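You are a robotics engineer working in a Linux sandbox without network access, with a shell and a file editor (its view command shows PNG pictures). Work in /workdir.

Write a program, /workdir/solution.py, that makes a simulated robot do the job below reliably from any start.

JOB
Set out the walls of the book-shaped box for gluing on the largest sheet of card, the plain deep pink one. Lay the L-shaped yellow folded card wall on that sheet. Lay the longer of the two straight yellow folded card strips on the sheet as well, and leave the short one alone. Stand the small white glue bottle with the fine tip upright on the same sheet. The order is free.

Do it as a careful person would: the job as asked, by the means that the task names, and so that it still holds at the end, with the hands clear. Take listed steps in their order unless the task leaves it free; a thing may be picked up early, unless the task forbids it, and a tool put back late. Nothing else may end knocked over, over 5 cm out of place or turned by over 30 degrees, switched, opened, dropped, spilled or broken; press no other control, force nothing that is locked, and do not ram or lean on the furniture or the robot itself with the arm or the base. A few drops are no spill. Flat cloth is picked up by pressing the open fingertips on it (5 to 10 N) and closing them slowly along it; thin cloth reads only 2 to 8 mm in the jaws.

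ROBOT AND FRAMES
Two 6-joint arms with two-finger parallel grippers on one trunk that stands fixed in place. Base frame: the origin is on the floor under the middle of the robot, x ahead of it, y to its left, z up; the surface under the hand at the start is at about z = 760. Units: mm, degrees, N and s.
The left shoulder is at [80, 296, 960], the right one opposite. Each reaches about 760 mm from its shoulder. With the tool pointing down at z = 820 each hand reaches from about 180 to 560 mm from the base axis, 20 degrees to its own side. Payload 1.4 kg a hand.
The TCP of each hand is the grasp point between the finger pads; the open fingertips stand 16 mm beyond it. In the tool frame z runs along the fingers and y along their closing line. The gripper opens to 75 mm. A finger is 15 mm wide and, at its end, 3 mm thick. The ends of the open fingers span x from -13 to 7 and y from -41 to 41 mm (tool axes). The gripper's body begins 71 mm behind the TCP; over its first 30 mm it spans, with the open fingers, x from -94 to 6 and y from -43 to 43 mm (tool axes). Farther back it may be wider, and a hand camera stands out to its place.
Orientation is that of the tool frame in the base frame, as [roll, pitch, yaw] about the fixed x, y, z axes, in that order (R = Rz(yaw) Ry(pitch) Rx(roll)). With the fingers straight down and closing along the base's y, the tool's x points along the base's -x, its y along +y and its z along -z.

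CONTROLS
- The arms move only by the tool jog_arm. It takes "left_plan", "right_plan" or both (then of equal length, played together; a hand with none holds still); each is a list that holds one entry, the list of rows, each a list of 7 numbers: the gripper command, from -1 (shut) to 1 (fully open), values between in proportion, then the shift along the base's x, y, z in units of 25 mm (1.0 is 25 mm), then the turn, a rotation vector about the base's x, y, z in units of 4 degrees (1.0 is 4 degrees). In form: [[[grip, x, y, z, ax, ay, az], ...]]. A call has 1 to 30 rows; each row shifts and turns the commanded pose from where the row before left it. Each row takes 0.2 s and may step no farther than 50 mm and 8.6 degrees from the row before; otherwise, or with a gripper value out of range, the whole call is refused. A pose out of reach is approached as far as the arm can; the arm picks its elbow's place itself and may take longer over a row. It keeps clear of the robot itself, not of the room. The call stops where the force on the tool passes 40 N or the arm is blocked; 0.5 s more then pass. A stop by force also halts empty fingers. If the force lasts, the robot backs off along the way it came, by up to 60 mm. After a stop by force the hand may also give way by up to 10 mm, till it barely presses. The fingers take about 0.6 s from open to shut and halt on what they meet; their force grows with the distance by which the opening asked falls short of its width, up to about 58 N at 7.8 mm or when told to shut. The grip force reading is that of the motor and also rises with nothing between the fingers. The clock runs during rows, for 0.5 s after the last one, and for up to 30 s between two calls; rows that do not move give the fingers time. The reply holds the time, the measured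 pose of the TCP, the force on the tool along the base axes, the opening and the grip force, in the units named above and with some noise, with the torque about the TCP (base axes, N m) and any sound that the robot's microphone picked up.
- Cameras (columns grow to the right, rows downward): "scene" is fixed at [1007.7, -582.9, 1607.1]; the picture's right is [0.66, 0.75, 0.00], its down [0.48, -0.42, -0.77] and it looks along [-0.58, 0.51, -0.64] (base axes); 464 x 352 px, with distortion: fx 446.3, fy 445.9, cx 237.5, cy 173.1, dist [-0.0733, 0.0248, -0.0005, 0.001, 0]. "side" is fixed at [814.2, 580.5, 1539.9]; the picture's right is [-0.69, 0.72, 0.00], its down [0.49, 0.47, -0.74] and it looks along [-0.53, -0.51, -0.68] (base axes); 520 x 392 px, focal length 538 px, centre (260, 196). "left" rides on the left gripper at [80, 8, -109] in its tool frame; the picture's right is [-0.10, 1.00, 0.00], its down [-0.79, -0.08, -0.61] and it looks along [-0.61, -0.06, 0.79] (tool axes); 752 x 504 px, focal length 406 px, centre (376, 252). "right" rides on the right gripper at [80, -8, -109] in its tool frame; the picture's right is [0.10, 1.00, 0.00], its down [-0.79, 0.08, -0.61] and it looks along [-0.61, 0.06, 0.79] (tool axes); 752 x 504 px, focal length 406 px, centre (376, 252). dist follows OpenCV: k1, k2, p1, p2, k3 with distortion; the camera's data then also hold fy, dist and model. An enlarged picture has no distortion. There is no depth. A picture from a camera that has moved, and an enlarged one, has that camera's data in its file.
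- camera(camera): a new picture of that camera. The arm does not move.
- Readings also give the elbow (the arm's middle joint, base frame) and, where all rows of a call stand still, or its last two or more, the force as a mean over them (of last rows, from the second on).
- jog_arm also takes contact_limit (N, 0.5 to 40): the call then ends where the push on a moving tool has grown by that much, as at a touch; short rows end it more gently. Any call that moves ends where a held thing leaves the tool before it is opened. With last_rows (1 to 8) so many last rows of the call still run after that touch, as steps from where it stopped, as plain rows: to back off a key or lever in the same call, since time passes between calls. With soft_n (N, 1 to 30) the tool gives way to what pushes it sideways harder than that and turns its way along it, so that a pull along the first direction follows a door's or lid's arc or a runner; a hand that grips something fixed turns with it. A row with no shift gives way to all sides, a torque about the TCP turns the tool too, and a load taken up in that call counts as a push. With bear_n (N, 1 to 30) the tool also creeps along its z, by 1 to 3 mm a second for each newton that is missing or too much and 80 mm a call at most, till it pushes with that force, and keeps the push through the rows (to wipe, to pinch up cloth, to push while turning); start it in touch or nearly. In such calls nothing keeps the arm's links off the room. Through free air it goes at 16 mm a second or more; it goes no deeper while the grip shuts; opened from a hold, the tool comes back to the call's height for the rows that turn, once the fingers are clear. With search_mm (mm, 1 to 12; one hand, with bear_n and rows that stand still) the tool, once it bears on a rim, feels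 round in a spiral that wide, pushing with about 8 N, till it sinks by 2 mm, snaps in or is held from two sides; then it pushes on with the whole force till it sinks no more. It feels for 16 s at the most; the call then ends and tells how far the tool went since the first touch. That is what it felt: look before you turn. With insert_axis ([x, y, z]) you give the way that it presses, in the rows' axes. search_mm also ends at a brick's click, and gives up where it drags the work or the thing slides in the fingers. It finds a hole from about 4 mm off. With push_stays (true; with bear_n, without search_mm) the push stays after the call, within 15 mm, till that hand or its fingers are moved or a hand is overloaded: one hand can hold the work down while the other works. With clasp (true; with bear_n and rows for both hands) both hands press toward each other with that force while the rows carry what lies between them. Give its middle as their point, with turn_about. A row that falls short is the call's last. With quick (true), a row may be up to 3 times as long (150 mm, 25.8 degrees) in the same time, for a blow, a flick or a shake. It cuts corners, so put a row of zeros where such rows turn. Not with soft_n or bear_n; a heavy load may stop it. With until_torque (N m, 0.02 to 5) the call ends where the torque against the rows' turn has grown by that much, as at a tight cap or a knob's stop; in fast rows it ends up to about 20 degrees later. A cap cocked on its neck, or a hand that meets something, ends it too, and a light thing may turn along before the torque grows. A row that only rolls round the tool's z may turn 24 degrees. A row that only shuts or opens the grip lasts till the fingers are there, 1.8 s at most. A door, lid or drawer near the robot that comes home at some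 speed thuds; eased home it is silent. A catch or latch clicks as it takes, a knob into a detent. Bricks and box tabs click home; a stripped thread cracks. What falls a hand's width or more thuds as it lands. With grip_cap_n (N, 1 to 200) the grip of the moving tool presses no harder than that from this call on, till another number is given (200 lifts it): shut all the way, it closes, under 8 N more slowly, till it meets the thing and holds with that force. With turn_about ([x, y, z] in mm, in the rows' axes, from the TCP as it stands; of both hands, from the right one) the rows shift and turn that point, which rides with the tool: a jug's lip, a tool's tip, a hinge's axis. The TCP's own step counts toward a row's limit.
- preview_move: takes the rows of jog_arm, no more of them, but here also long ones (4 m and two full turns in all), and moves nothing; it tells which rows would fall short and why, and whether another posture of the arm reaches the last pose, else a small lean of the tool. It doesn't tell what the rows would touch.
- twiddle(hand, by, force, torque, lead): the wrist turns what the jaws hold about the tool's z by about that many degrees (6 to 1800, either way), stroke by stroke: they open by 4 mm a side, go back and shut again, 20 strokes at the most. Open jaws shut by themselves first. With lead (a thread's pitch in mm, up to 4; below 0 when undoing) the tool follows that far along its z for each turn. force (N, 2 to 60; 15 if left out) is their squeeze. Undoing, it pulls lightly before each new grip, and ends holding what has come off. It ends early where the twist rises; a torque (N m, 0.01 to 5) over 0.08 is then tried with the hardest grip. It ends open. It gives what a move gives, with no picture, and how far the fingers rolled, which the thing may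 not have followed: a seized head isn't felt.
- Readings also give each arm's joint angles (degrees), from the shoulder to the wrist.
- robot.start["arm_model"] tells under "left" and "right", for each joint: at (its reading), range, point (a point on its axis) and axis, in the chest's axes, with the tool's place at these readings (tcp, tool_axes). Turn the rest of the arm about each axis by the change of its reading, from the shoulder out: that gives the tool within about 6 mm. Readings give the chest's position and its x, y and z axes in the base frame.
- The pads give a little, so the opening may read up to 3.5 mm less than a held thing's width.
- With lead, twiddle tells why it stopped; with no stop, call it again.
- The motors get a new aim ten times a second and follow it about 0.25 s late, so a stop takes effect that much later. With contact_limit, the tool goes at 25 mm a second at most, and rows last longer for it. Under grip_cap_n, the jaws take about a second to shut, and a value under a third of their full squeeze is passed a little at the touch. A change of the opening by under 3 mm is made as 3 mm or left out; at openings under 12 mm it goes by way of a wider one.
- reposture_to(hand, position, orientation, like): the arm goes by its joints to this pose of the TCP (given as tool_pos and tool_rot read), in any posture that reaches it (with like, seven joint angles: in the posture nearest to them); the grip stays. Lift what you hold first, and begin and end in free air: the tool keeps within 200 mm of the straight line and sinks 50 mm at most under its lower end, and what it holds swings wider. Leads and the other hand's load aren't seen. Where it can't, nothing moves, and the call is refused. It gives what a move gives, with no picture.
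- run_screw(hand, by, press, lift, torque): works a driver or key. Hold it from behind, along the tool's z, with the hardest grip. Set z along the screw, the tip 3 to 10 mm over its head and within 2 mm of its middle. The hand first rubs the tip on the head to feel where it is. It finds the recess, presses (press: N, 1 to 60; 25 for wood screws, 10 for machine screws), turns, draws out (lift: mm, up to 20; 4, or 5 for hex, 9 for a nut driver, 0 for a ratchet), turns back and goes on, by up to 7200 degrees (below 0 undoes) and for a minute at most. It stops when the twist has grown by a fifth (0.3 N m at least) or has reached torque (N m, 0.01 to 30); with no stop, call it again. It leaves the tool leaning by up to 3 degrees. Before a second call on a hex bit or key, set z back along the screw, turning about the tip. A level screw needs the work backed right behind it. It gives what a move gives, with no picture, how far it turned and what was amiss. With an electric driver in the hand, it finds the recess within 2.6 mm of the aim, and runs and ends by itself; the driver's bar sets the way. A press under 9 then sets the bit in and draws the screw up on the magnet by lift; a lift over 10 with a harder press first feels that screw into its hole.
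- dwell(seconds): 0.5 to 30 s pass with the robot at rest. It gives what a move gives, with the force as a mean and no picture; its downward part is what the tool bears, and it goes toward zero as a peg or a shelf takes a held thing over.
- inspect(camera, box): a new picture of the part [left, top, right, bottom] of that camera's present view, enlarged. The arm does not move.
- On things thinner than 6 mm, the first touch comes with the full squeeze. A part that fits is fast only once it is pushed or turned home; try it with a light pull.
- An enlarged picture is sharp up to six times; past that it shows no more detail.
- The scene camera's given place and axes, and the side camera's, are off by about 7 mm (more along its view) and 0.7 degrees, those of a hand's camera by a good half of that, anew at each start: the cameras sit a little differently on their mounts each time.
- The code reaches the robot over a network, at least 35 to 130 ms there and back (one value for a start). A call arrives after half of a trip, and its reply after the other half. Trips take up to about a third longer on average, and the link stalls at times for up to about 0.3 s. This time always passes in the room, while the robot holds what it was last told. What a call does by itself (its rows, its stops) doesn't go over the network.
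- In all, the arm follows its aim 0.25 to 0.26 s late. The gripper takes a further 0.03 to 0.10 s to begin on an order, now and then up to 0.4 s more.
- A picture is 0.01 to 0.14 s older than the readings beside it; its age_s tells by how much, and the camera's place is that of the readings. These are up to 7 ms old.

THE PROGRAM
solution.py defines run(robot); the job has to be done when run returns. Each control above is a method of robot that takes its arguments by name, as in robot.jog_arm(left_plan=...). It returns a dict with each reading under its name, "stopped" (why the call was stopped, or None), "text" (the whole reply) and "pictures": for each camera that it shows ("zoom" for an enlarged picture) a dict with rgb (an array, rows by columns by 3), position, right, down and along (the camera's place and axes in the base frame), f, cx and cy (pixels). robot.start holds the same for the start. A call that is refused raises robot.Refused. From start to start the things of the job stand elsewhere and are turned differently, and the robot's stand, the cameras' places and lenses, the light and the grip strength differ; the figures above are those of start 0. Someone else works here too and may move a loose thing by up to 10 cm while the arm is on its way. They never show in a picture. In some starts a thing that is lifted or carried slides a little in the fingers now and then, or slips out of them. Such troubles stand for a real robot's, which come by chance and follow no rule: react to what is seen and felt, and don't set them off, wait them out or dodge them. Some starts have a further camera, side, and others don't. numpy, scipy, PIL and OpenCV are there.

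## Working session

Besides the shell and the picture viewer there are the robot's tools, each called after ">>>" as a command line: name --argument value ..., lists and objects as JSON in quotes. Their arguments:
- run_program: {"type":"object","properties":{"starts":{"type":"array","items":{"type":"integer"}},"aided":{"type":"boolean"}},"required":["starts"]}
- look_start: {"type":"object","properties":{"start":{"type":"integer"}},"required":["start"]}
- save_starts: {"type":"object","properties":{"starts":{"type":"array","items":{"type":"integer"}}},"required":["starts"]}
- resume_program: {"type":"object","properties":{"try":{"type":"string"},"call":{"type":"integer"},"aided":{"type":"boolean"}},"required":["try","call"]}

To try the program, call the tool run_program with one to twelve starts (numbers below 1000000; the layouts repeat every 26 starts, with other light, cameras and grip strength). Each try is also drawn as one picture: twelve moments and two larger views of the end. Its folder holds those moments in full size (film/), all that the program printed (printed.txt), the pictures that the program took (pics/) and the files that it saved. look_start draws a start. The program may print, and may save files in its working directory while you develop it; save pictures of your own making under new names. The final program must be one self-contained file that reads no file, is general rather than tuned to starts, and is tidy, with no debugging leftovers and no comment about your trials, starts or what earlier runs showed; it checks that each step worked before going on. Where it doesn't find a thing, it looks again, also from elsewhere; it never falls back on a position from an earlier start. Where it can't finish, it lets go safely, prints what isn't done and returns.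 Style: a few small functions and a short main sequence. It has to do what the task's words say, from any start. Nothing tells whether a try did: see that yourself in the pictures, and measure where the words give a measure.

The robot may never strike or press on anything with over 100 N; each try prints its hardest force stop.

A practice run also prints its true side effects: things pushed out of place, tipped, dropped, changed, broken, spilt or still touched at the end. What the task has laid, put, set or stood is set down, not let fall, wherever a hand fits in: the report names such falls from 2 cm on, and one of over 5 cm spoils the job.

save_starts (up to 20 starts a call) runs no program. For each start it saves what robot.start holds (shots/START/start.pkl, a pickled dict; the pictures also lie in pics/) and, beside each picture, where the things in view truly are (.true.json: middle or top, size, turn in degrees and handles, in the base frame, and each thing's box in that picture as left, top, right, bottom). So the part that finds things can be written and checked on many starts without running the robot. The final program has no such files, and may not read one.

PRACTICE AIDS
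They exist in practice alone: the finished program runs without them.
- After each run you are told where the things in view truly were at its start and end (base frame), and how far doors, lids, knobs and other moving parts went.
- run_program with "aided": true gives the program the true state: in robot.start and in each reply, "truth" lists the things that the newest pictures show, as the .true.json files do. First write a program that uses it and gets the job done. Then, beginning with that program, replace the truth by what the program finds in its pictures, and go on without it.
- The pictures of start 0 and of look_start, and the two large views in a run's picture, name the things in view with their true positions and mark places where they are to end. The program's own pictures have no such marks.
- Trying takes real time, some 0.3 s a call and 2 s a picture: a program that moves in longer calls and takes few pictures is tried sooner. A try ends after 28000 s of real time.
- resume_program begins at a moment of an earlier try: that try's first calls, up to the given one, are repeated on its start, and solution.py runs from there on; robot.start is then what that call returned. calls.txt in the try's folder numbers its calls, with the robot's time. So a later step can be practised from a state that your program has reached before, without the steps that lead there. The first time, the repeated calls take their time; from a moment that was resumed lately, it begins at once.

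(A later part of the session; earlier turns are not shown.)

```bash
cd /workdir && sed -n 120,200p runs/014_start1049/calls.txt | tr '\n' ';'; echo; echo; grep -v inspect runs/014_start1050/calls.txt | tr '\n' ';'; cmp solution.py runs/014_start1050/solution.py && echo same
```

```text
120 182.7 s jog_arm;121 184.1 s jog_arm;122 185.9 s jog_arm;123 186.7 s jog_arm;124 189.3 s jog_arm;125 191.9 s jog_arm;126 193.4 s jog_arm;127 195.0 s jog_arm;128 198.9 s jog_arm;129 199.0 s inspect;130 199.1 s inspect;131 199.2 s inspect;132 199.2 s inspect;133 199.3 s inspect;134 199.4 s inspect;135 199.4 s inspect;136 199.5 s inspect;137 199.6 s inspect;138 199.7 s inspect;139 199.8 s inspect;140 199.9 s inspect;141 204.1 s jog_arm;142 204.2 s camera;143 212.1 s jog_arm;144 212.8 s jog_arm;145 213.6 s jog_arm;146 213.6 s camera;147 213.9 s inspect;148 214.2 s inspect;149 216.5 s jog_arm;150 218.2 s jog_arm;151 220.2 s jog_arm;152 223.2 s jog_arm;153 224.6 s jog_arm;154 225.9 s jog_arm;155 227.3 s jog_arm;156 231.8 s jog_arm;157 232.6 s jog_arm;158 233.3 s jog_arm;159 234.1 s jog_arm;160 235.5 s jog_arm;161 237.8 s jog_arm;162 239.4 s jog_arm;163 241.3 s jog_arm;164 247.9 s jog_arm;165 248.9 s jog_arm;166 248.9 s inspect;167 249.0 s inspect;168 249.1 s inspect;169 249.2 s inspect;170 249.2 s inspect;171 249.3 s inspect;172 249.4 s inspect;173 249.4 s inspect;174 249.5 s inspect;175 249.6 s inspect;176 249.7 s inspect;177 249.8 s inspect;

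1 3.8 s jog_arm;2 8.8 s jog_arm;3 8.8 s camera;4 8.9 s camera;7 15.3 s jog_arm;8 15.4 s camera;9 18.1 s jog_arm;10 18.1 s camera;11 20.4 s jog_arm;12 20.5 s camera;13 23.1 s jog_arm;14 23.2 s camera;15 28.9 s jog_arm;16 35.5 s jog_arm;17 37.1 s jog_arm;18 37.2 s camera;19 39.9 s jog_arm;20 40.0 s camera;21 42.3 s jog_arm;22 42.4 s camera;23 45.0 s jog_arm;24 45.1 s camera;25 54.2 s jog_arm;26 55.1 s jog_arm;39 78.4 s jog_arm;40 79.2 s jog_arm;41 80.0 s jog_arm;42 80.1 s camera;45 82.3 s jog_arm;46 83.9 s jog_arm;47 84.7 s jog_arm;48 86.7 s jog_arm;49 87.5 s jog_arm;50 88.2 s jog_arm;51 89.0 s jog_arm;52 93.8 s jog_arm;53 95.2 s jog_arm;54 96.6 s jog_arm;55 97.5 s jog_arm;56 101.7 s jog_arm;57 102.5 s jog_arm;58 103.2 s jog_arm;59 104.2 s jog_arm;60 105.0 s jog_arm;61 105.8 s jog_arm;62 107.2 s jog_arm;63 108.6 s jog_arm;64 109.5 s jog_arm;65 112.0 s jog_arm;66 113.6 s jog_arm;67 115.6 s jog_arm;68 121.4 s jog_arm;81 132.8 s jog_arm;82 133.6 s jog_arm;83 133.7 s camera;86 136.6 s jog_arm;87 138.2 s jog_arm;88 140.2 s jog_arm;89 141.0 s jog_arm;90 141.8 s jog_arm;91 144.8 s jog_arm;92 146.1 s jog_arm;93 147.5 s jog_arm;94 152.2 s jog_arm;95 154.6 s jog_arm;96 156.2 s jog_arm;97 157.8 s jog_arm;98 164.2 s jog_arm;111 170.0 s jog_arm;112 170.1 s camera;113 178.4 s jog_arm;114 185.0 s jog_arm;115 186.4 s jog_arm;116 187.2 s jog_arm;117 187.3 s camera;120 189.6 s jog_arm;121 191.4 s jog_arm;122 192.2 s jog_arm;123 194.0 s jog_arm;124 194.8 s jog_arm;125 195.6 s jog_arm;126 196.4 s jog_arm;127 199.9 s jog_arm;128 201.2 s jog_arm;129 202.8 s jog_arm;130 203.6 s jog_arm;131 210.2 s jog_arm;132 212.4 s jog_arm;133 213.2 s jog_arm;134 214.8 s jog_arm;135 216.2 s jog_arm;136 217.0 s jog_arm;137 219.6 s jog_arm;138 221.2 s jog_arm;139 223.2 s jog_arm;140 229.8 s jog_arm;141 230.6 s jog_arm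;same
```

>>> run_program --starts '[2092,2093,2094,2095,2096,2097,2098,2099,2100,2101,2102,2103]'

```text
start 2092: the program ran to its end; ended at 239 s after 157 calls; force stops 0; side effects: none; picture: runs/015_start2092/film.png
truly, at the start (base frame, mm): folded card corner middle [357.0, 72.0, 769.0], turned -86.0 degrees; sheet of card middle [580.0, 0.0, 762.0], turned 0.0 degrees; long folded card strip middle [406.0, -37.0, 768.0], turned 0.0 degrees; fine-tip glue bottle middle [366.0, -111.0, 801.0], turned -156.0 degrees; yellow fold middle [293.0, 128.0, 805.0], turned to 0.0 degrees (shut -9.0, open 23.0); yellow fold middle [292.0, 127.0, 797.0], turned to 0.0 degrees (shut -7.0, open 15.0); yellow fold middle [347.0, 131.0, 794.0], turned to 0.0 degrees (shut -9.0, open 23.0); yellow fold middle [291.0, 127.0, 788.0], turned to 0.0 degrees (shut -6.0, open 14.0); yellow fold middle [346.0, 130.0, 788.0], turned to 0.0 degrees (shut -7.0, open 15.0); yellow fold middle [291.0, 127.0, 781.0], turned to 0.0 degrees (shut -6.0, open 12.0); yellow fold middle [346.0, 130.0, 782.0], turned to 0.0 degrees (shut -6.0, open 14.0); yellow fold middle [346.0, 130.0, 777.0], turned to 0.0 degrees (shut -6.0, open 12.0); yellow fold middle [290.0, 127.0, 774.0], turned to 0.0 degrees (shut -5.0, open 11.0); yellow fold middle [290.0, 126.0, 768.0], turned to 0.0 degrees (shut -5.0, open 9.0); yellow fold middle [345.0, 130.0, 767.0], turned to 0.0 degrees (shut -5.0, open 9.0); yellow fold middle [401.0, 133.0, 782.0], turned to 0.0 degrees (shut -4.0, open 15.0)
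truly, at the end (base frame, mm): folded card corner middle [580.0, 30.0, 771.0], turned 1.0 degrees; sheet of card middle [580.0, 0.0, 762.0], turned 0.0 degrees; fine-tip glue bottle middle [586.0, 12.0, 803.0], turned -127.0 degrees; yellow fold middle [278.0, 600.0, 765.0], turned to 0.0 degrees (shut -67.0, open 109.0); yellow fold middle [286.0, 600.0, 765.0], turned to 0.0 degrees (shut -67.0, open 109.0); short folded card strip middle [300.0, 600.0, 765.0], turned -90.0 degrees; yellow fold middle [314.0, 600.0, 765.0], turned to -0.0 degrees (shut -67.0, open 109.0); yellow fold middle [329.0, 600.0, 765.0], turned to 0.0 degrees (shut -67.0, open 109.0)
truly, parts that move: yellow fold turns from -9 (shut) to 23 (open) degrees: 0 at the start, 0 to 0 on the way, 0 at the end; yellow fold turns from -7 (shut) to 15 (open) degrees: 0 at the start, 0 to 0 on the way, 0 at the end; yellow fold turns from -9 (shut) to 23 (open) degrees: 0 at the start, 0 to 0 on the way, 0 at the end; yellow fold turns from -6 (shut) to 14 (open) degrees: 0 at the start, 0 to 0 on the way, 0 at the end; yellow fold turns from -7 (shut) to 15 (open) degrees: 0 at the start, 0 to 0 on the way, 0 at the end; yellow fold turns from -6 (shut) to 12 (open) degrees: 0 at the start, 0 to 0 on the way, 0 at the end; yellow fold turns from -6 (shut) to 14 (open) degrees: 0 at the start, 0 to 0 on the way, 0 at the end; yellow fold turns from -6 (shut) to 12 (open) degrees: 0 at the start, 0 to 0 on the way, 0 at the end
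All three things are on the sheet.

start 2093: the program ran to its end; ended at 231 s after 158 calls; force stops 0; side effects: none; picture: runs/015_start2093/film.png
truly, at the start (base frame, mm): folded card corner middle [317.0, 127.0, 769.0], turned -90.0 degrees; sheet of card middle [530.0, -50.0, 762.0], turned 0.0 degrees; long folded card strip middle [356.0, -87.0, 768.0], turned 0.0 degrees; fine-tip glue bottle middle [355.0, -132.0, 801.0], turned 74.0 degrees; yellow fold middle [350.0, -107.0, 767.0], turned to -0.0 degrees (shut -41.0, open 135.0); yellow fold middle [357.0, -102.0, 768.0], turned to -0.0 degrees (shut -43.0, open 133.0); yellow fold middle [356.0, -97.0, 768.0], turned to -0.0 degrees (shut -45.0, open 131.0); yellow fold middle [356.0, -92.0, 768.0], turned to -0.5 degrees (shut -47.0, open 129.0); yellow fold middle [356.0, -82.0, 768.0], turned to -0.0 degrees (shut -49.0, open 127.0); yellow fold middle [356.0, -76.0, 768.0], turned to -1.7 degrees (shut -51.0, open 125.0); yellow fold middle [350.0, -74.0, 768.0], turned to -2.6 degrees (shut -25.0, open 151.0); yellow fold middle [267.0, -103.0, 766.0], turned to 0.0 degrees (shut -40.0, open 40.0); yellow fold middle [267.0, -93.0, 767.0], turned to -0.1 degrees (shut -40.0, open 40.0); yellow fold middle [267.0, -82.0, 767.0], turned to -0.0 degrees (shut -40.0, open 40.0); yellow fold middle [257.0, 187.0, 806.0], turned to 0.0 degrees (shut -9.0, open 23.0); yellow fold middle [312.0, 186.0, 795.0], turned to 0.0 degrees (shut -9.0, open 23.0)
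truly, at the end (base frame, mm): folded card corner middle [522.0, -80.0, 771.0], turned -178.0 degrees; sheet of card middle [530.0, -50.0, 762.0], turned 0.0 degrees; long folded card strip middle [478.0, -27.0, 769.0], turned 90.0 degrees; fine-tip glue bottle middle [597.0, 60.0, 803.0], turned 133.0 degrees; card blank middle [475.0, -410.0, 760.0], turned -88.0 degrees
truly, parts that move: yellow fold turns from -41 (shut) to 135 (open) degrees: -0 at the start, -0 to -0 on the way, 0 at the end; yellow fold turns from -43 (shut) to 133 (open) degrees: -0 at the start, -0 to -0 on the way, -0 at the end; yellow fold turns from -45 (shut) to 131 (open) degrees: -0 at the start, -0 to -0 on the way, 0 at the end; yellow fold turns from -47 (shut) to 129 (open) degrees: -0.5 at the start, -0.5 to -0.5 on the way, -0.5 at the end; yellow fold turns from -49 (shut) to 127 (open) degrees: -0 at the start, -0 to -0 on the way, 0 at the end; yellow fold turns from -51 (shut) to 125 (open) degrees: -1.7 at the start, -1.7 to -1.7 on the way, -1.7 at the end; yellow fold turns from -25 (shut) to 151 (open) degrees: -2.6 at the start, -2.6 to -2.5 on the way, -2.5 at the end; yellow fold turns from -40 (shut) to 40 (open) degrees: 0 at the start, 0 to 0 on the way, 0 at the end
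All three things are on the sheet.

start 2094: the program ran to its end; ended at 209 s after 150 calls; force stops 0; side effects: none; picture: runs/015_start2094/film.png
truly, at the start (base frame, mm): folded card corner middle [389.0, 200.0, 769.0], turned -160.0 degrees; sheet of card middle [580.0, -100.0, 762.0], turned 0.0 degrees; long folded card strip middle [407.0, -136.0, 768.0], turned -3.0 degrees; fine-tip glue bottle middle [312.0, -169.0, 801.0], turned -109.0 degrees; yellow fold middle [317.0, -147.0, 766.0], turned to -0.0 degrees (shut -40.0, open 40.0); yellow fold middle [317.0, -142.0, 766.0], turned to -0.1 degrees (shut -40.0, open 40.0); yellow fold middle [317.0, -137.0, 767.0], turned to 0.0 degrees (shut -40.0, open 40.0); yellow fold middle [318.0, -132.0, 767.0], turned to -0.1 degrees (shut -40.0, open 40.0); yellow fold middle [318.0, -126.0, 767.0], turned to -0.0 degrees (shut -40.0, open 40.0); yellow fold middle [318.0, -121.0, 767.0], turned to 0.0 degrees (shut -40.0, open 40.0); yellow fold middle [399.0, -155.0, 767.0], turned to -0.0 degrees (shut -41.0, open 135.0); yellow fold middle [401.0, -122.0, 768.0], turned to -2.7 degrees (shut -25.0, open 151.0); yellow fold middle [406.0, -146.0, 768.0], turned to -0.1 degrees (shut -45.0, open 131.0); yellow fold middle [406.0, -151.0, 768.0], turned to 0.1 degrees (shut -43.0, open 133.0); yellow fold middle [406.0, -141.0, 768.0], turned to -0.5 degrees (shut -47.0, open 129.0); yellow fold middle [407.0, -130.0, 768.0], turned to -0.0 degrees (shut -49.0, open 127.0)
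truly, at the end (base frame, mm): folded card corner middle [585.0, -37.0, 771.0], turned -90.0 degrees; sheet of card middle [580.0, -100.0, 762.0], turned 0.0 degrees; long folded card strip middle [593.0, -190.0, 769.0], turned 1.0 degrees; fine-tip glue bottle middle [536.0, -82.0, 803.0], turned -140.0 degrees; yellow fold middle [279.0, 500.0, 765.0], turned to 0.0 degrees (shut -67.0, open 109.0); yellow fold middle [286.0, 500.0, 765.0], turned to 0.0 degrees (shut -67.0, open 109.0); yellow fold middle [286.0, 557.0, 765.0], turned to 0.0 degrees (shut -40.0, open 40.0); yellow fold middle [293.0, 500.0, 765.0], turned to -0.0 degrees (shut -67.0, open 109.0); yellow fold middle [286.0, 443.0, 765.0], turned to 0.0 degrees (shut -40.0, open 40.0); short folded card strip middle [300.0, 500.0, 765.0], turned -90.0 degrees; yellow fold middle [300.0, 557.0, 765.0], turned to 0.0 degrees (shut -40.0, open 40.0); yellow fold middle [307.0, 500.0, 765.0], turned to 0.0 degrees (shut -67.0, open 109.0); yellow fold middle [300.0, 443.0, 765.0], turned to 0.0 degrees (shut -40.0, open 40.0); yellow fold middle [314.0, 500.0, 765.0], turned to -0.0 degrees (shut -67.0, open 109.0); yellow fold middle [315.0, 557.0, 765.0], turned to 0.0 degrees (shut -40.0, open 40.0); yellow fold middle [322.0, 500.0, 765.0], turned to 0.0 degrees (shut -67.0, open 109.0)
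truly, parts that move: yellow fold turns from -40 (shut) to 40 (open) degrees: -0 at the start, -0.1 to -0 on the way, 0 at the end; yellow fold turns from -40 (shut) to 40 (open) degrees: 0 at the start, -0.1 to 0 on the way, 0 at the end; yellow fold turns from -40 (shut) to 40 (open) degrees: -0 at the start, -0 to -0 on the way, -0 at the end; yellow fold turns from -41 (shut) to 135 (open) degrees: -0 at the start, -0 to -0 on the way, 0 at the end; yellow fold turns from -25 (shut) to 151 (open) degrees: -2.7 at the start, -2.7 to -2.7 on the way, -2.7 at the end; yellow fold turns from -45 (shut) to 131 (open) degrees: -0.1 at the start, -0.1 to -0 on the way, -0 at the end; yellow fold turns from -43 (shut) to 133 (open) degrees: 0.1 at the start, 0 to 0.1 on the way, 0 at the end; yellow fold turns from -47 (shut) to 129 (open) degrees: -0.5 at the start, -0.5 to -0.5 on the way, -0.5 at the end
All three things are on the sheet.

start 2095: the program ran to its end; ended at 222 s after 152 calls; force stops 0; side effects: none; picture: runs/015_start2095/film.png
truly, at the start (base frame, mm): folded card corner middle [357.0, -3.0, 769.0], turned -156.0 degrees; sheet of card middle [580.0, -150.0, 762.0], turned 0.0 degrees; long folded card strip middle [406.0, -178.0, 772.0], turned 0.0 degrees; fine-tip glue bottle middle [378.0, -210.0, 801.0], turned -137.0 degrees; yellow fold middle [400.0, -191.0, 787.0], turned to -0.0 degrees (shut -41.0, open 135.0); yellow fold middle [317.0, -187.0, 782.0], turned to -0.1 degrees (shut -40.0, open 40.0); yellow fold middle [388.0, 77.0, 805.0], turned to 0.0 degrees (shut -9.0, open 23.0); yellow fold middle [406.0, -188.0, 783.0], turned to -0.0 degrees (shut -43.0, open 133.0); yellow fold middle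 [317.0, -184.0, 778.0], turned to -0.1 degrees (shut -40.0, open 40.0); yellow fold middle [387.0, 78.0, 797.0], turned to 0.0 degrees (shut -7.0, open 15.0); yellow fold middle [406.0, -185.0, 780.0], turned to -0.0 degrees (shut -45.0, open 131.0); yellow fold middle [317.0, -181.0, 775.0], turned to -0.1 degrees (shut -40.0, open 40.0); yellow fold middle [406.0, -181.0, 776.0], turned to -0.5 degrees (shut -47.0, open 129.0); yellow fold middle [387.0, 79.0, 788.0], turned to 0.0 degrees (shut -6.0, open 14.0); yellow fold middle [317.0, -178.0, 771.0], turned to -0.1 degrees (shut -40.0, open 40.0); yellow fold middle [409.0, 27.0, 794.0], turned to 0.0 degrees (shut -9.0, open 23.0)
truly, at the end (base frame, mm): folded card corner middle [579.0, -133.0, 771.0], turned -179.0 degrees; sheet of card middle [580.0, -150.0, 762.0], turned 0.0 degrees; long folded card strip middle [554.0, -97.0, 769.0], turned 58.0 degrees; fine-tip glue bottle middle [520.0, -260.0, 803.0], turned -137.0 degrees; yellow fold middle [286.0, 450.0, 765.0], turned to 0.0 degrees (shut -67.0, open 109.0); short folded card strip middle [300.0, 450.0, 765.0], turned -90.0 degrees; yellow fold middle [286.0, 393.0, 765.0], turned to 0.0 degrees (shut -40.0, open 40.0); yellow fold middle [314.0, 450.0, 765.0], turned to -0.0 degrees (shut -67.0, open 109.0); yellow fold middle [293.0, 393.0, 765.0], turned to -0.0 degrees (shut -40.0, open 40.0); yellow fold middle [300.0, 393.0, 765.0], turned to 0.0 degrees (shut -40.0, open 40.0); yellow fold middle [329.0, 450.0, 765.0], turned to 0.0 degrees (shut -67.0, open 109.0); yellow fold middle [307.0, 393.0, 765.0], turned to -0.0 degrees (shut -40.0, open 40.0); yellow fold middle [314.0, 393.0, 765.0], turned to 0.0 degrees (shut -40.0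, open 40.0); yellow fold middle [322.0, 393.0, 765.0], turned to -0.0 degrees (shut -40.0, open 40.0)
truly, parts that move: yellow fold turns from -41 (shut) to 135 (open) degrees: -0 at the start, -0 to -0 on the way, -0 at the end; yellow fold turns from -40 (shut) to 40 (open) degrees: -0.1 at the start, -0.1 to -0.1 on the way, -0.1 at the end; yellow fold turns from -9 (shut) to 23 (open) degrees: 0 at the start, 0 to 0 on the way, 0 at the end; yellow fold turns from -43 (shut) to 133 (open) degrees: -0 at the start, -0 to -0 on the way, -0 at the end; yellow fold turns from -7 (shut) to 15 (open) degrees: 0 at the start, 0 to 0 on the way, 0 at the end; yellow fold turns from -45 (shut) to 131 (open) degrees: -0 at the start, -0 to -0 on the way, -0 at the end; yellow fold turns from -40 (shut) to 40 (open) degrees: -0.1 at the start, -0.1 to -0.1 on the way, -0.1 at the end; yellow fold turns from -47 (shut) to 129 (open) degrees: -0.5 at the start, -0.5 to -0.5 on the way, -0.5 at the end
All three things are on the sheet.

start 2096: the program ran to its end; ended at 225 s after 148 calls; force stops 0; side effects: none; picture: runs/015_start2096/film.png
truly, at the start (base frame, mm): folded card corner middle [527.0, 105.0, 769.0], turned -45.0 degrees; sheet of card middle [622.0, -127.0, 762.0], turned -45.0 degrees; long folded card strip middle [473.0, -31.0, 768.0], turned -45.0 degrees; fine-tip glue bottle middle [357.0, 13.0, 801.0], turned -75.0 degrees; yellow fold middle [442.0, 106.0, 805.0], turned to 0.0 degrees (shut -9.0, open 23.0); yellow fold middle [442.0, 104.0, 797.0], turned to 0.0 degrees (shut -7.0, open 15.0); yellow fold middle [441.0, 104.0, 788.0], turned to 0.0 degrees (shut -6.0, open 14.0); yellow fold middle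 [441.0, 103.0, 781.0], turned to 0.0 degrees (shut -6.0, open 12.0); yellow fold middle [441.0, 103.0, 774.0], turned to 0.0 degrees (shut -5.0, open 11.0); yellow fold middle [481.0, 143.0, 794.0], turned to 0.0 degrees (shut -9.0, open 23.0); yellow fold middle [481.0, 142.0, 788.0], turned to 0.0 degrees (shut -7.0, open 15.0); yellow fold middle [441.0, 103.0, 768.0], turned to 0.0 degrees (shut -5.0, open 9.0); yellow fold middle [480.0, 142.0, 782.0], turned to 0.0 degrees (shut -6.0, open 14.0); yellow fold middle [441.0, 103.0, 763.0], turned to 0.0 degrees (shut -4.0, open 8.0); yellow fold middle [480.0, 142.0, 777.0], turned to 0.0 degrees (shut -6.0, open 12.0); yellow fold middle [480.0, 141.0, 771.0], turned to 0.0 degrees (shut -5.0, open 11.0)
truly, at the end (base frame, mm): folded card corner middle [640.0, -95.0, 771.0], turned -44.0 degrees; sheet of card middle [621.0, -128.0, 762.0], turned -45.0 degrees; long folded card strip middle [612.0, -152.0, 769.0], turned 15.0 degrees; fine-tip glue bottle middle [592.0, -249.0, 803.0], turned -119.0 degrees; card blank middle [85.0, -608.0, 760.0], turned -141.0 degrees; art brush middle [205.0, -728.0, 765.0], turned -63.0 degrees; eraser middle [346.0, -629.0, 766.0], turned -105.0 degrees; card blank middle [329.0, -343.0, 760.0], turned -133.0 degrees; wiping cloth middle [428.0, -502.0, 761.0], its own corners [[428.0, -381.0, 763.0], [310.0, -499.0, 761.0], [427.0, -619.0, 762.0], [545.0, -500.0, 761.0]], 100% lying open; pencil middle [364.0, -746.0, 764.0], turned -127.0 degrees
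truly, parts that move: yellow fold turns from -9 (shut) to 23 (open) degrees: 0 at the start, 0 to 0.1 on the way, 0 at the end; yellow fold turns from -7 (shut) to 15 (open) degrees: 0 at the start, 0 to 0 on the way, 0 at the end; yellow fold turns from -6 (shut) to 14 (open) degrees: 0 at the start, 0 to 0 on the way, 0 at the end; yellow fold turns from -6 (shut) to 12 (open) degrees: 0 at the start, 0 to 0 on the way, 0 at the end; yellow fold turns from -5 (shut) to 11 (open) degrees: 0 at the start, 0 to 0 on the way, 0 at the end; yellow fold turns from -9 (shut) to 23 (open) degrees: 0 at the start, 0 to 0 on the way, 0 at the end; yellow fold turns from -7 (shut) to 15 (open) degrees: 0 at the start, 0 to 0 on the way, 0 at the end; yellow fold turns from -5 (shut) to 9 (open) degrees: 0 at the start, 0 to 0 on the way, 0 at the end
All three things are on the sheet.

start 2097: the program ran to its end; ended at 238 s after 161 calls; force stops 0; side effects: none; picture: runs/015_start2097/film.png
truly, at the start (base frame, mm): folded card corner middle [377.0, 246.0, 770.0], turned 158.0 degrees; sheet of card middle [580.0, -100.0, 762.0], turned 0.0 degrees; long folded card strip middle [406.0, -137.0, 768.0], turned 0.0 degrees; fine-tip glue bottle middle [346.0, -237.0, 801.0], turned 73.0 degrees; yellow fold middle [306.0, 186.0, 801.0], turned to 0.0 degrees (shut -8.0, open 21.0); yellow fold middle [340.0, 172.0, 791.0], turned to 0.0 degrees (shut -8.0, open 21.0); yellow fold middle [305.0, 187.0, 793.0], turned to 0.0 degrees (shut -6.0, open 14.0); yellow fold middle [400.0, -157.0, 767.0], turned to -0.0 degrees (shut -41.0, open 135.0); yellow fold middle [339.0, 172.0, 786.0], turned to 0.0 degrees (shut -6.0, open 14.0);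 yellow fold middle [407.0, -152.0, 768.0], turned to -0.0 degrees (shut -43.0, open 133.0); yellow fold middle [304.0, 187.0, 785.0], turned to 0.0 degrees (shut -6.0, open 12.0); yellow fold middle [339.0, 172.0, 780.0], turned to 0.0 degrees (shut -6.0, open 12.0); yellow fold middle [406.0, -147.0, 768.0], turned to -0.0 degrees (shut -45.0, open 131.0); yellow fold middle [406.0, -142.0, 768.0], turned to -0.5 degrees (shut -47.0, open 129.0); yellow fold middle [304.0, 188.0, 778.0], turned to 0.0 degrees (shut -5.0, open 10.0); yellow fold middle [374.0, 157.0, 782.0], turned to 0.0 degrees (shut -5.0, open 16.0)
truly, at the end (base frame, mm): folded card corner middle [576.0, -74.0, 771.0], turned 0.0 degrees; sheet of card middle [580.0, -100.0, 762.0], turned 0.0 degrees; long folded card strip middle [591.0, -209.0, 769.0], turned 0.0 degrees; fine-tip glue bottle middle [602.0, -115.0, 803.0], turned 12.0 degrees; yellow fold middle [279.0, 500.0, 765.0], turned to 0.0 degrees (shut -67.0, open 109.0); yellow fold middle [286.0, 500.0, 765.0], turned to 0.0 degrees (shut -67.0, open 109.0); yellow fold middle [293.0, 500.0, 765.0], turned to -0.0 degrees (shut -67.0, open 109.0); short folded card strip middle [300.0, 500.0, 765.0], turned -90.0 degrees; yellow fold middle [286.0, 443.0, 765.0], turned to 0.0 degrees (shut -40.0, open 40.0); yellow fold middle [307.0, 500.0, 765.0], turned to 0.0 degrees (shut -67.0, open 109.0); yellow fold middle [300.0, 443.0, 765.0], turned to 0.0 degrees (shut -40.0, open 40.0); yellow fold middle [314.0, 500.0, 765.0], turned to -0.0 degrees (shut -67.0, open 109.0); yellow fold middle [322.0, 500.0, 765.0], turned to 0.0 degrees (shut -67.0, open 109.0); yellow fold middle [314.0, 443.0, 765.0], turned to 0.0 degrees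 (shut -40.0, open 40.0); yellow fold middle [329.0, 500.0, 765.0], turned to 0.0 degrees (shut -67.0, open 109.0); yellow fold middle [322.0, 443.0, 765.0], turned to -0.0 degrees (shut -40.0, open 40.0)
truly, parts that move: yellow fold turns from -8 (shut) to 21 (open) degrees: 0 at the start, 0 to 0 on the way, 0 at the end; yellow fold turns from -8 (shut) to 21 (open) degrees: 0 at the start, 0 to 0 on the way, 0 at the end; yellow fold turns from -6 (shut) to 14 (open) degrees: 0 at the start, 0 to 0 on the way, 0 at the end; yellow fold turns from -41 (shut) to 135 (open) degrees: -0 at the start, -0 to -0 on the way, 0 at the end; yellow fold turns from -6 (shut) to 14 (open) degrees: 0 at the start, 0 to 0 on the way, 0 at the end; yellow fold turns from -43 (shut) to 133 (open) degrees: -0 at the start, -0 to -0 on the way, -0 at the end; yellow fold turns from -6 (shut) to 12 (open) degrees: 0 at the start, 0 to 0 on the way, 0 at the end; yellow fold turns from -6 (shut) to 12 (open) degrees: 0 at the start, 0 to 0 on the way, 0 at the end
All three things are on the sheet.

start 2098: the program ran to its end; ended at 224 s after 154 calls; force stops 0; side effects: none; picture: runs/015_start2098/film.png
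truly, at the start (base frame, mm): folded card corner middle [320.0, 275.0, 770.0], turned 146.0 degrees; sheet of card middle [530.0, -50.0, 762.0], turned 0.0 degrees; long folded card strip middle [356.0, -87.0, 768.0], turned 0.0 degrees; fine-tip glue bottle middle [389.0, -228.0, 801.0], turned 51.0 degrees; yellow fold middle [267.0, -103.0, 766.0], turned to 0.0 degrees (shut -40.0, open 40.0); yellow fold middle [267.0, -98.0, 766.0], turned to -0.1 degrees (shut -40.0, open 40.0); yellow fold middle [267.0, -93.0, 767.0], turned to -0.1 degrees (shut -40.0, open 40.0); yellow fold middle [267.0, -87.0, 767.0], turned to -0.1 degrees (shut -40.0, open 40.0); yellow fold middle [350.0, -107.0, 767.0], turned to -0.0 degrees (shut -41.0, open 135.0); yellow fold middle [267.0, -82.0, 767.0], turned to -0.0 degrees (shut -40.0, open 40.0); yellow fold middle [357.0, -102.0, 768.0], turned to -0.0 degrees (shut -43.0, open 133.0); yellow fold middle [267.0, -77.0, 767.0], turned to 0.0 degrees (shut -40.0, open 40.0); yellow fold middle [356.0, -97.0, 768.0], turned to -0.0 degrees (shut -45.0, open 131.0); yellow fold middle [356.0, -92.0, 768.0], turned to -0.5 degrees (shut -47.0, open 129.0); yellow fold middle [356.0, -82.0, 768.0], turned to -0.0 degrees (shut -49.0, open 127.0); yellow fold middle [350.0, -74.0, 768.0], turned to -2.6 degrees (shut -25.0, open 151.0)
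truly, at the end (base frame, mm): folded card corner middle [519.0, -76.0, 771.0], turned -2.0 degrees; sheet of card middle [526.0, -47.0, 762.0], turned -3.0 degrees; long folded card strip middle [535.0, 63.0, 769.0], turned 0.0 degrees; fine-tip glue bottle middle [524.0, -141.0, 803.0], turned 49.0 degrees; yellow fold middle [229.0, 550.0, 765.0], turned to 0.0 degrees (shut -67.0, open 109.0); yellow fold middle [236.0, 493.0, 765.0], turned to 0.0 degrees (shut -40.0, open 40.0); yellow fold middle [236.0, 550.0, 765.0], turned to 0.0 degrees (shut -67.0, open 109.0); yellow fold middle [243.0, 493.0, 765.0], turned to -0.0 degrees (shut -40.0, open 40.0); yellow fold middle [243.0, 550.0, 765.0], turned to -0.0 degrees (shut -67.0, open 109.0); yellow fold middle [250.0, 493.0, 765.0], turned to 0.0 degrees (shut -40.0, open 40.0); short folded card strip middle [250.0, 550.0, 765.0], turned -90.0 degrees; yellow fold middle [257.0, 493.0, 765.0], turned to -0.0 degrees (shut -40.0, open 40.0); yellow fold middle [257.0, 550.0, 765.0], turned to 0.0 degrees (shut -67.0, open 109.0); yellow fold middle [236.0, 607.0, 765.0], turned to 0.0 degrees (shut -40.0, open 40.0); yellow fold middle [264.0, 493.0, 765.0], turned to 0.0 degrees (shut -40.0, open 40.0); yellow fold middle [265.0, 550.0, 765.0], turned to -0.0 degrees (shut -67.0, open 109.0)
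truly, parts that move: yellow fold turns from -40 (shut) to 40 (open) degrees: 0 at the start, -0.1 to 0 on the way, -0.1 at the end; yellow fold turns from -40 (shut) to 40 (open) degrees: -0.1 at the start, -0.1 to -0.1 on the way, -0.1 at the end; yellow fold turns from -41 (shut) to 135 (open) degrees: -0 at the start, -0 to -0 on the way, -0 at the end; yellow fold turns from -40 (shut) to 40 (open) degrees: -0 at the start, -0 to -0 on the way, 0 at the end; yellow fold turns from -43 (shut) to 133 (open) degrees: -0 at the start, -0 to -0 on the way, -0 at the end; yellow fold turns from -45 (shut) to 131 (open) degrees: -0 at the start, -0 to -0 on the way, -0 at the end; yellow fold turns from -47 (shut) to 129 (open) degrees: -0.5 at the start, -0.5 to -0.5 on the way, -0.5 at the end; yellow fold turns from -49 (shut) to 127 (open) degrees: -0 at the start, -0 to -0 on the way, -0 at the end
All three things are on the sheet.

start 2099: the program ran to its end; ended at 264 s after 177 calls; force stops 0; side effects: none; picture: runs/015_start2099/film.png
truly, at the start (base frame, mm): folded card corner middle [367.0, 77.0, 769.0], turned -90.0 degrees; sheet of card middle [580.0, -100.0, 762.0], turned 0.0 degrees; long folded card strip middle [406.0, -126.0, 772.0], turned 0.0 degrees; fine-tip glue bottle middle [368.0, -156.0, 801.0], turned -101.0 degrees; yellow fold middle [400.0, -137.0, 789.0], turned to -0.0 degrees (shut -41.0, open 135.0); yellow fold middle [307.0, 137.0, 806.0], turned to 0.0 degrees (shut -9.0, open 23.0); yellow fold middle [317.0, -131.0, 779.0], turned to -0.1 degrees (shut -40.0, open 40.0); yellow fold middle [406.0, -134.0, 785.0], turned to -0.0 degrees (shut -43.0, open 133.0); yellow fold middle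 [306.0, 137.0, 797.0], turned to 0.0 degrees (shut -7.0, open 15.0); yellow fold middle [406.0, -132.0, 781.0], turned to -0.0 degrees (shut -45.0, open 131.0); yellow fold middle [362.0, 136.0, 795.0], turned to 0.0 degrees (shut -9.0, open 23.0); yellow fold middle [406.0, -129.0, 776.0], turned to -0.5 degrees (shut -47.0, open 129.0); yellow fold middle [306.0, 137.0, 789.0], turned to 0.0 degrees (shut -6.0, open 14.0); yellow fold middle [317.0, -126.0, 771.0], turned to -0.1 degrees (shut -40.0, open 40.0); yellow fold middle [361.0, 136.0, 789.0], turned to 0.0 degrees (shut -7.0, open 15.0); yellow fold middle [318.0, -123.0, 766.0], turned to -0.1 degrees (shut -40.0, open 40.0)
truly, at the end (base frame, mm): folded card corner middle [575.0, -68.0, 771.0], turned 1.0 degrees; sheet of card middle [580.0, -100.0, 762.0], turned 0.0 degrees; long folded card strip middle [585.0, -208.0, 769.0], turned 0.0 degrees; fine-tip glue bottle middle [585.0, -97.0, 803.0], turned -159.0 degrees; yellow fold middle [286.0, 500.0, 765.0], turned to 0.0 degrees (shut -67.0, open 109.0); short folded card strip middle [300.0, 500.0, 765.0], turned -90.0 degrees; yellow fold middle [314.0, 500.0, 765.0], turned to -0.0 degrees (shut -67.0, open 109.0); yellow fold middle [329.0, 500.0, 765.0], turned to 0.0 degrees (shut -67.0, open 109.0)
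truly, parts that move: yellow fold turns from -41 (shut) to 135 (open) degrees: -0 at the start, -0 to -0 on the way, -0 at the end; yellow fold turns from -9 (shut) to 23 (open) degrees: 0 at the start, 0 to 0 on the way, 0 at the end; yellow fold turns from -40 (shut) to 40 (open) degrees: -0.1 at the start, -0.1 to -0.1 on the way, -0.1 at the end; yellow fold turns from -43 (shut) to 133 (open) degrees: -0 at the start, -0 to -0 on the way, -0 at the end; yellow fold turns from -7 (shut) to 15 (open) degrees: 0 at the start, 0 to 0 on the way, 0 at the end; yellow fold turns from -45 (shut) to 131 (open) degrees: -0 at the start, -0 to -0 on the way, -0 at the end; yellow fold turns from -9 (shut) to 23 (open) degrees: 0 at the start, 0 to 0 on the way, 0 at the end; yellow fold turns from -47 (shut) to 129 (open) degrees: -0.5 at the start, -1 to -0.5 on the way, -1 at the end
A step did not work: the glue bottle is not in the fingers as it should be.
All three things are on the sheet.

start 2100: the program ran to its end; ended at 275 s after 196 calls; force stops 0; side effects: none; picture: runs/015_start2100/film.png
truly, at the start (base frame, mm): folded card corner middle [454.0, 239.0, 769.0], turned 22.0 degrees; sheet of card middle [680.0, 0.0, 762.0], turned 0.0 degrees; long folded card strip middle [506.0, -37.0, 768.0], turned 0.0 degrees; fine-tip glue bottle middle [441.0, -267.0, 801.0], turned -142.0 degrees; yellow fold middle [386.0, 543.0, 765.0], turned to 0.0 degrees (shut -40.0, open 40.0); yellow fold middle [393.0, 543.0, 765.0], turned to -0.0 degrees (shut -40.0, open 40.0); yellow fold middle [400.0, 543.0, 765.0], turned to 0.0 degrees (shut -40.0, open 40.0); yellow fold middle [407.0, 543.0, 765.0], turned to -0.0 degrees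 (shut -40.0, open 40.0); yellow fold middle [379.0, 600.0, 765.0], turned to 0.0 degrees (shut -67.0, open 109.0); yellow fold middle [414.0, 543.0, 765.0], turned to 0.0 degrees (shut -40.0, open 40.0); yellow fold middle [386.0, 600.0, 765.0], turned to 0.0 degrees (shut -67.0, open 109.0); yellow fold middle [393.0, 600.0, 765.0], turned to -0.0 degrees (shut -67.0, open 109.0); yellow fold middle [422.0, 543.0, 765.0], turned to -0.0 degrees (shut -40.0, open 40.0); short folded card strip middle [400.0, 600.0, 765.0], turned -90.0 degrees; yellow fold middle [407.0, 600.0, 765.0], turned to 0.0 degrees (shut -67.0, open 109.0); yellow fold middle [417.0, -48.0, 766.0], turned to -0.1 degrees (shut -40.0, open 40.0)
truly, at the end (base frame, mm): folded card corner middle [666.0, 45.0, 771.0], turned 2.0 degrees; sheet of card middle [679.0, -1.0, 762.0], turned 0.0 degrees; long folded card strip middle [684.0, -42.0, 769.0], turned 32.0 degrees; fine-tip glue bottle middle [609.0, -127.0, 803.0], turned -173.0 degrees; yellow fold middle [386.0, 543.0, 765.0], turned to 0.0 degrees (shut -40.0, open 40.0); yellow fold middle [386.0, 600.0, 765.0], turned to 0.0 degrees (shut -67.0, open 109.0); yellow fold middle [400.0, 543.0, 765.0], turned to 0.0 degrees (shut -40.0, open 40.0); short folded card strip middle [400.0, 600.0, 765.0], turned -90.0 degrees; yellow fold middle [414.0, 543.0, 765.0], turned to 0.0 degrees (shut -40.0, open 40.0); yellow fold middle [386.0, 657.0, 765.0], turned to 0.0 degrees (shut -40.0, open 40.0); yellow fold middle [415.0, 600.0, 765.0], turned to -0.0 degrees (shut -67.0, open 109.0); yellow fold middle [429.0, 600.0, 765.0], turned to 0.0 degrees (shut -67.0, open 109.0)
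truly, parts that move: yellow fold turns from -40 (shut) to 40 (open) degrees: 0 at the start, 0 to 0 on the way, 0 at the end; yellow fold turns from -40 (shut) to 40 (open) degrees: 0 at the start, 0 to 0 on the way, 0 at the end; yellow fold turns from -67 (shut) to 109 (open) degrees: 0 at the start, 0 to 0 on the way, 0 at the end; yellow fold turns from -40 (shut) to 40 (open) degrees: 0 at the start, 0 to 0 on the way, 0 at the end; yellow fold turns from -67 (shut) to 109 (open) degrees: 0 at the start, 0 to 0 on the way, 0 at the end; yellow fold turns from -67 (shut) to 109 (open) degrees: -0 at the start, -0 to -0 on the way, -0 at the end; yellow fold turns from -67 (shut) to 109 (open) degrees: 0 at the start, 0 to 0 on the way, 0 at the end; yellow fold turns from -40 (shut) to 40 (open) degrees: -0.1 at the start, -0.1 to 0 on the way, 0 at the end
All three things are on the sheet.

start 2101: the program ran to its end; ended at 226 s after 156 calls; force stops 0; side effects: none; picture: runs/015_start2101/film.png
truly, at the start (base frame, mm): folded card corner middle [339.0, 109.0, 769.0], turned -1.0 degrees; sheet of card middle [530.0, -50.0, 762.0], turned 0.0 degrees; long folded card strip middle [356.0, -87.0, 768.0], turned 0.0 degrees; fine-tip glue bottle middle [258.0, -146.0, 801.0], turned 146.0 degrees; yellow fold middle [277.0, 50.0, 805.0], turned to 0.0 degrees (shut -9.0, open 23.0); yellow fold middle [278.0, 48.0, 797.0], turned to 0.0 degrees (shut -7.0, open 15.0); yellow fold middle [279.0, 104.0, 794.0], turned to 0.0 degrees (shut -9.0, open 23.0); yellow fold middle [280.0, 103.0, 788.0], turned to 0.0 degrees (shut -7.0, open 15.0); yellow fold middle [278.0, 48.0, 788.0], turned to 0.0 degrees (shut -6.0,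 open 14.0); yellow fold middle [280.0, 103.0, 782.0], turned to 0.0 degrees (shut -6.0, open 14.0); yellow fold middle [279.0, 47.0, 781.0], turned to 0.0 degrees (shut -6.0, open 12.0); yellow fold middle [280.0, 102.0, 777.0], turned to 0.0 degrees (shut -6.0, open 12.0); yellow fold middle [279.0, 47.0, 774.0], turned to 0.0 degrees (shut -5.0, open 11.0); yellow fold middle [279.0, 47.0, 768.0], turned to 0.0 degrees (shut -5.0, open 9.0); yellow fold middle [280.0, 102.0, 767.0], turned to 0.0 degrees (shut -5.0, open 9.0); yellow fold middle [281.0, 158.0, 782.0], turned to 0.0 degrees (shut -4.0, open 15.0)
truly, at the end (base frame, mm): folded card corner middle [525.0, -15.0, 771.0], turned 1.0 degrees; sheet of card middle [530.0, -50.0, 762.0], turned 0.0 degrees; long folded card strip middle [542.0, -157.0, 769.0], turned 0.0 degrees; fine-tip glue bottle middle [551.0, -5.0, 803.0], turned -127.0 degrees; yellow fold middle [229.0, 550.0, 765.0], turned to 0.0 degrees (shut -67.0, open 109.0); yellow fold middle [236.0, 493.0, 765.0], turned to 0.0 degrees (shut -40.0, open 40.0); yellow fold middle [236.0, 550.0, 765.0], turned to 0.0 degrees (shut -67.0, open 109.0); yellow fold middle [243.0, 550.0, 765.0], turned to -0.0 degrees (shut -67.0, open 109.0); yellow fold middle [250.0, 493.0, 765.0], turned to 0.0 degrees (shut -40.0, open 40.0); short folded card strip middle [250.0, 550.0, 765.0], turned -90.0 degrees; yellow fold middle [257.0, 550.0, 765.0], turned to 0.0 degrees (shut -67.0, open 109.0); yellow fold middle [264.0, 493.0, 765.0], turned to 0.0 degrees (shut -40.0, open 40.0); yellow fold middle [265.0, 550.0, 765.0], turned to -0.0 degrees (shut -67.0, open 109.0); yellow fold middle [272.0, 550.0, 765.0], turned to 0.0 degrees (shut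 -67.0, open 109.0); yellow fold middle [279.0, 550.0, 765.0], turned to 0.0 degrees (shut -67.0, open 109.0); card blank middle [475.0, -410.0, 760.0], turned -88.0 degrees
truly, parts that move: yellow fold turns from -9 (shut) to 23 (open) degrees: 0 at the start, 0 to 0 on the way, 0 at the end; yellow fold turns from -7 (shut) to 15 (open) degrees: 0 at the start, 0 to 0 on the way, 0 at the end; yellow fold turns from -9 (shut) to 23 (open) degrees: 0 at the start, 0 to 0 on the way, 0 at the end; yellow fold turns from -7 (shut) to 15 (open) degrees: 0 at the start, 0 to 0 on the way, 0 at the end; yellow fold turns from -6 (shut) to 14 (open) degrees: 0 at the start, 0 to 0 on the way, 0 at the end; yellow fold turns from -6 (shut) to 14 (open) degrees: 0 at the start, 0 to 0 on the way, 0 at the end; yellow fold turns from -6 (shut) to 12 (open) degrees: 0 at the start, 0 to 0 on the way, 0 at the end; yellow fold turns from -6 (shut) to 12 (open) degrees: 0 at the start, 0 to 0 on the way, 0 at the end
All three things are on the sheet.

start 2102: the program ran to its end; ended at 214 s after 148 calls; force stops 0; side effects: none; picture: runs/015_start2102/film.png
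truly, at the start (base frame, mm): folded card corner middle [373.0, 239.0, 770.0], turned -89.0 degrees; sheet of card middle [580.0, 0.0, 762.0], turned 0.0 degrees; long folded card strip middle [406.0, -37.0, 768.0], turned 0.0 degrees; fine-tip glue bottle middle [357.0, -253.0, 801.0], turned 155.0 degrees; yellow fold middle [455.0, 198.0, 803.0], turned to 0.0 degrees (shut -8.0, open 21.0); yellow fold middle [454.0, 196.0, 795.0], turned to 0.0 degrees (shut -6.0, open 14.0); yellow fold middle [455.0, 195.0, 787.0], turned to 0.0 degrees (shut -6.0, open 12.0); yellow fold middle [455.0, 195.0, 780.0], turned to 0.0 degrees (shut -5.0, open 10.0); yellow fold middle [455.0, 235.0, 793.0], turned to 0.0 degrees (shut -8.0, open 21.0); yellow fold middle [455.0, 234.0, 788.0], turned to 0.0 degrees (shut -6.0, open 14.0); yellow fold middle [455.0, 195.0, 774.0], turned to 0.0 degrees (shut -5.0, open 9.0); yellow fold middle [455.0, 233.0, 782.0], turned to 0.0 degrees (shut -6.0, open 12.0); yellow fold middle [455.0, 195.0, 769.0], turned to 0.0 degrees (shut -4.0, open 7.0); yellow fold middle [311.0, 299.0, 806.0], turned to 0.0 degrees (shut -9.0, open 23.0); yellow fold middle [365.0, 298.0, 795.0], turned to 0.0 degrees (shut -9.0, open 23.0); yellow fold middle [455.0, 233.0, 777.0], turned to 0.0 degrees (shut -5.0, open 10.0)
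truly, at the end (base frame, mm): folded card corner middle [590.0, 61.0, 771.0], turned -90.0 degrees; sheet of card middle [580.0, 0.0, 762.0], turned 0.0 degrees; long folded card strip middle [588.0, -107.0, 769.0], turned 0.0 degrees; fine-tip glue bottle middle [536.0, 17.0, 803.0], turned -116.0 degrees; yellow fold middle [286.0, 543.0, 765.0], turned to 0.0 degrees (shut -40.0, open 40.0); yellow fold middle [300.0, 543.0, 765.0], turned to 0.0 degrees (shut -40.0, open 40.0); yellow fold middle [286.0, 600.0, 765.0], turned to 0.0 degrees (shut -67.0, open 109.0); yellow fold middle [314.0, 543.0, 765.0], turned to 0.0 degrees (shut -40.0, open 40.0); short folded card strip middle [300.0, 600.0, 765.0], turned -90.0 degrees; yellow fold middle [315.0, 600.0, 765.0], turned to -0.0 degrees (shut -67.0, open 109.0); yellow fold middle [329.0, 600.0, 765.0], turned to 0.0 degrees (shut -67.0, open 109.0)
truly, parts that move: yellow fold turns from -8 (shut) to 21 (open) degrees: 0 at the start, 0 to 0 on the way, 0 at the end; yellow fold turns from -6 (shut) to 14 (open) degrees: 0 at the start, 0 to 0 on the way, 0 at the end; yellow fold turns from -6 (shut) to 12 (open) degrees: 0 at the start, 0 to 0 on the way, 0 at the end; yellow fold turns from -5 (shut) to 10 (open) degrees: 0 at the start, 0 to 0 on the way, 0 at the end; yellow fold turns from -8 (shut) to 21 (open) degrees: 0 at the start, 0 to 0 on the way, 0 at the end; yellow fold turns from -6 (shut) to 14 (open) degrees: 0 at the start, 0 to 0 on the way, 0 at the end; yellow fold turns from -5 (shut) to 9 (open) degrees: 0 at the start, 0 to 0 on the way, 0 at the end; yellow fold turns from -6 (shut) to 12 (open) degrees: 0 at the start, 0 to 0 on the way, 0 at the end
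All three things are on the sheet.

start 2103: the program ran to its end; ended at 247 s after 161 calls; force stops 0; side effects: none; picture: runs/015_start2103/film.png
truly, at the start (base frame, mm): folded card corner middle [345.0, 77.0, 770.0], turned 178.0 degrees; sheet of card middle [530.0, -150.0, 762.0], turned 0.0 degrees; long folded card strip middle [356.0, -176.0, 772.0], turned 0.0 degrees; fine-tip glue bottle middle [290.0, -205.0, 801.0], turned 175.0 degrees; yellow fold middle [298.0, -3.0, 801.0], turned to 0.0 degrees (shut -8.0, open 21.0); yellow fold middle [297.0, -2.0, 793.0], turned to 0.0 degrees (shut -6.0, open 14.0); yellow fold middle [296.0, -3.0, 785.0], turned to 0.0 degrees (shut -6.0, open 12.0); yellow fold middle [335.0, -5.0, 792.0], turned to 0.0 degrees (shut -8.0, open 21.0); yellow fold middle [296.0, -2.0, 779.0], turned to 0.0 degrees (shut -5.0, open 10.0); yellow fold middle [335.0, -5.0, 787.0], turned to 0.0 degrees (shut -6.0, open 14.0); yellow fold middle [296.0, -3.0, 773.0], turned to 0.0 degrees (shut -5.0, open 9.0); yellow fold middle [334.0, -5.0, 781.0], turned to 0.0 degrees (shut -6.0, open 12.0); yellow fold middle [296.0, -2.0, 767.0], turned to 0.0 degrees (shut -4.0, open 7.0); yellow fold middle [334.0, -5.0, 776.0], turned to 0.0 degrees (shut -5.0, open 10.0); yellow fold middle [296.0, -3.0, 763.0], turned to 0.0 degrees (shut -4.0, open 6.0); yellow fold middle [334.0, -5.0, 771.0], turned to 0.0 degrees (shut -5.0, open 9.0)
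truly, at the end (base frame, mm): folded card corner middle [545.0, -166.0, 771.0], turned -179.0 degrees; sheet of card middle [530.0, -150.0, 762.0], turned -1.0 degrees; long folded card strip middle [471.0, -113.0, 769.0], turned 89.0 degrees; fine-tip glue bottle middle [533.0, -181.0, 803.0], turned -70.0 degrees; yellow fold middle [236.0, 450.0, 765.0], turned to 0.0 degrees (shut -67.0, open 109.0); short folded card strip middle [250.0, 450.0, 765.0], turned -90.0 degrees; yellow fold middle [264.0, 450.0, 765.0], turned to -0.0 degrees (shut -67.0, open 109.0); yellow fold middle [236.0, 393.0, 765.0], turned to 0.0 degrees (shut -40.0, open 40.0); yellow fold middle [279.0, 450.0, 765.0], turned to 0.0 degrees (shut -67.0, open 109.0); yellow fold middle [250.0, 393.0, 765.0], turned to 0.0 degrees (shut -40.0, open 40.0); yellow fold middle [264.0, 393.0, 765.0], turned to 0.0 degrees (shut -40.0, open 40.0); card blank middle [475.0, -510.0, 760.0], turned -88.0 degrees
truly, parts that move: yellow fold turns from -8 (shut) to 21 (open) degrees: 0 at the start, 0 to 0 on the way, 0 at the end; yellow fold turns from -6 (shut) to 14 (open) degrees: 0 at the start, 0 to 0 on the way, 0 at the end; yellow fold turns from -6 (shut) to 12 (open) degrees: 0 at the start, 0 to 0 on the way, 0 at the end; yellow fold turns from -8 (shut) to 21 (open) degrees: 0 at the start, 0 to 0 on the way, 0 at the end; yellow fold turns from -5 (shut) to 10 (open) degrees: 0 at the start, 0 to 0 on the way, 0 at the end; yellow fold turns from -6 (shut) to 14 (open) degrees: 0 at the start, 0 to 0 on the way, 0 at the end; yellow fold turns from -5 (shut) to 9 (open) degrees: 0 at the start, 0 to 0 on the way, 0 at the end; yellow fold turns from -6 (shut) to 12 (open) degrees: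 0 at the start, 0 to 0 on the way, 0 at the end
All three things are on the sheet.
```

```bash
cd /workdir && python3 - <<'E'
from PIL import Image, ImageDraw
import glob,re
ims=[]
for s in range(2092,2104):
    fs=sorted(glob.glob(f'runs/015_start{s}/film/*.png'))
    im=Image.open(fs[-1]).convert('RGB')
    ims.append((s,im))
print(ims[0][1].size)
w,h=ims[0][1].size
W,H=480,int(480*h/w)
M=Image.new('RGB',(4*W,3*H))
for i,(s,im) in enumerate(ims):
    t=im.resize((W,H),Image.LANCZOS); ImageDraw.Draw(t).text((4,4),str(s),fill=(255,255,0))
    M.paste(t,((i%4)*W,(i//4)*H))
M.save('/tmp/ends015.png')
E
```

```text
(640, 400)
```

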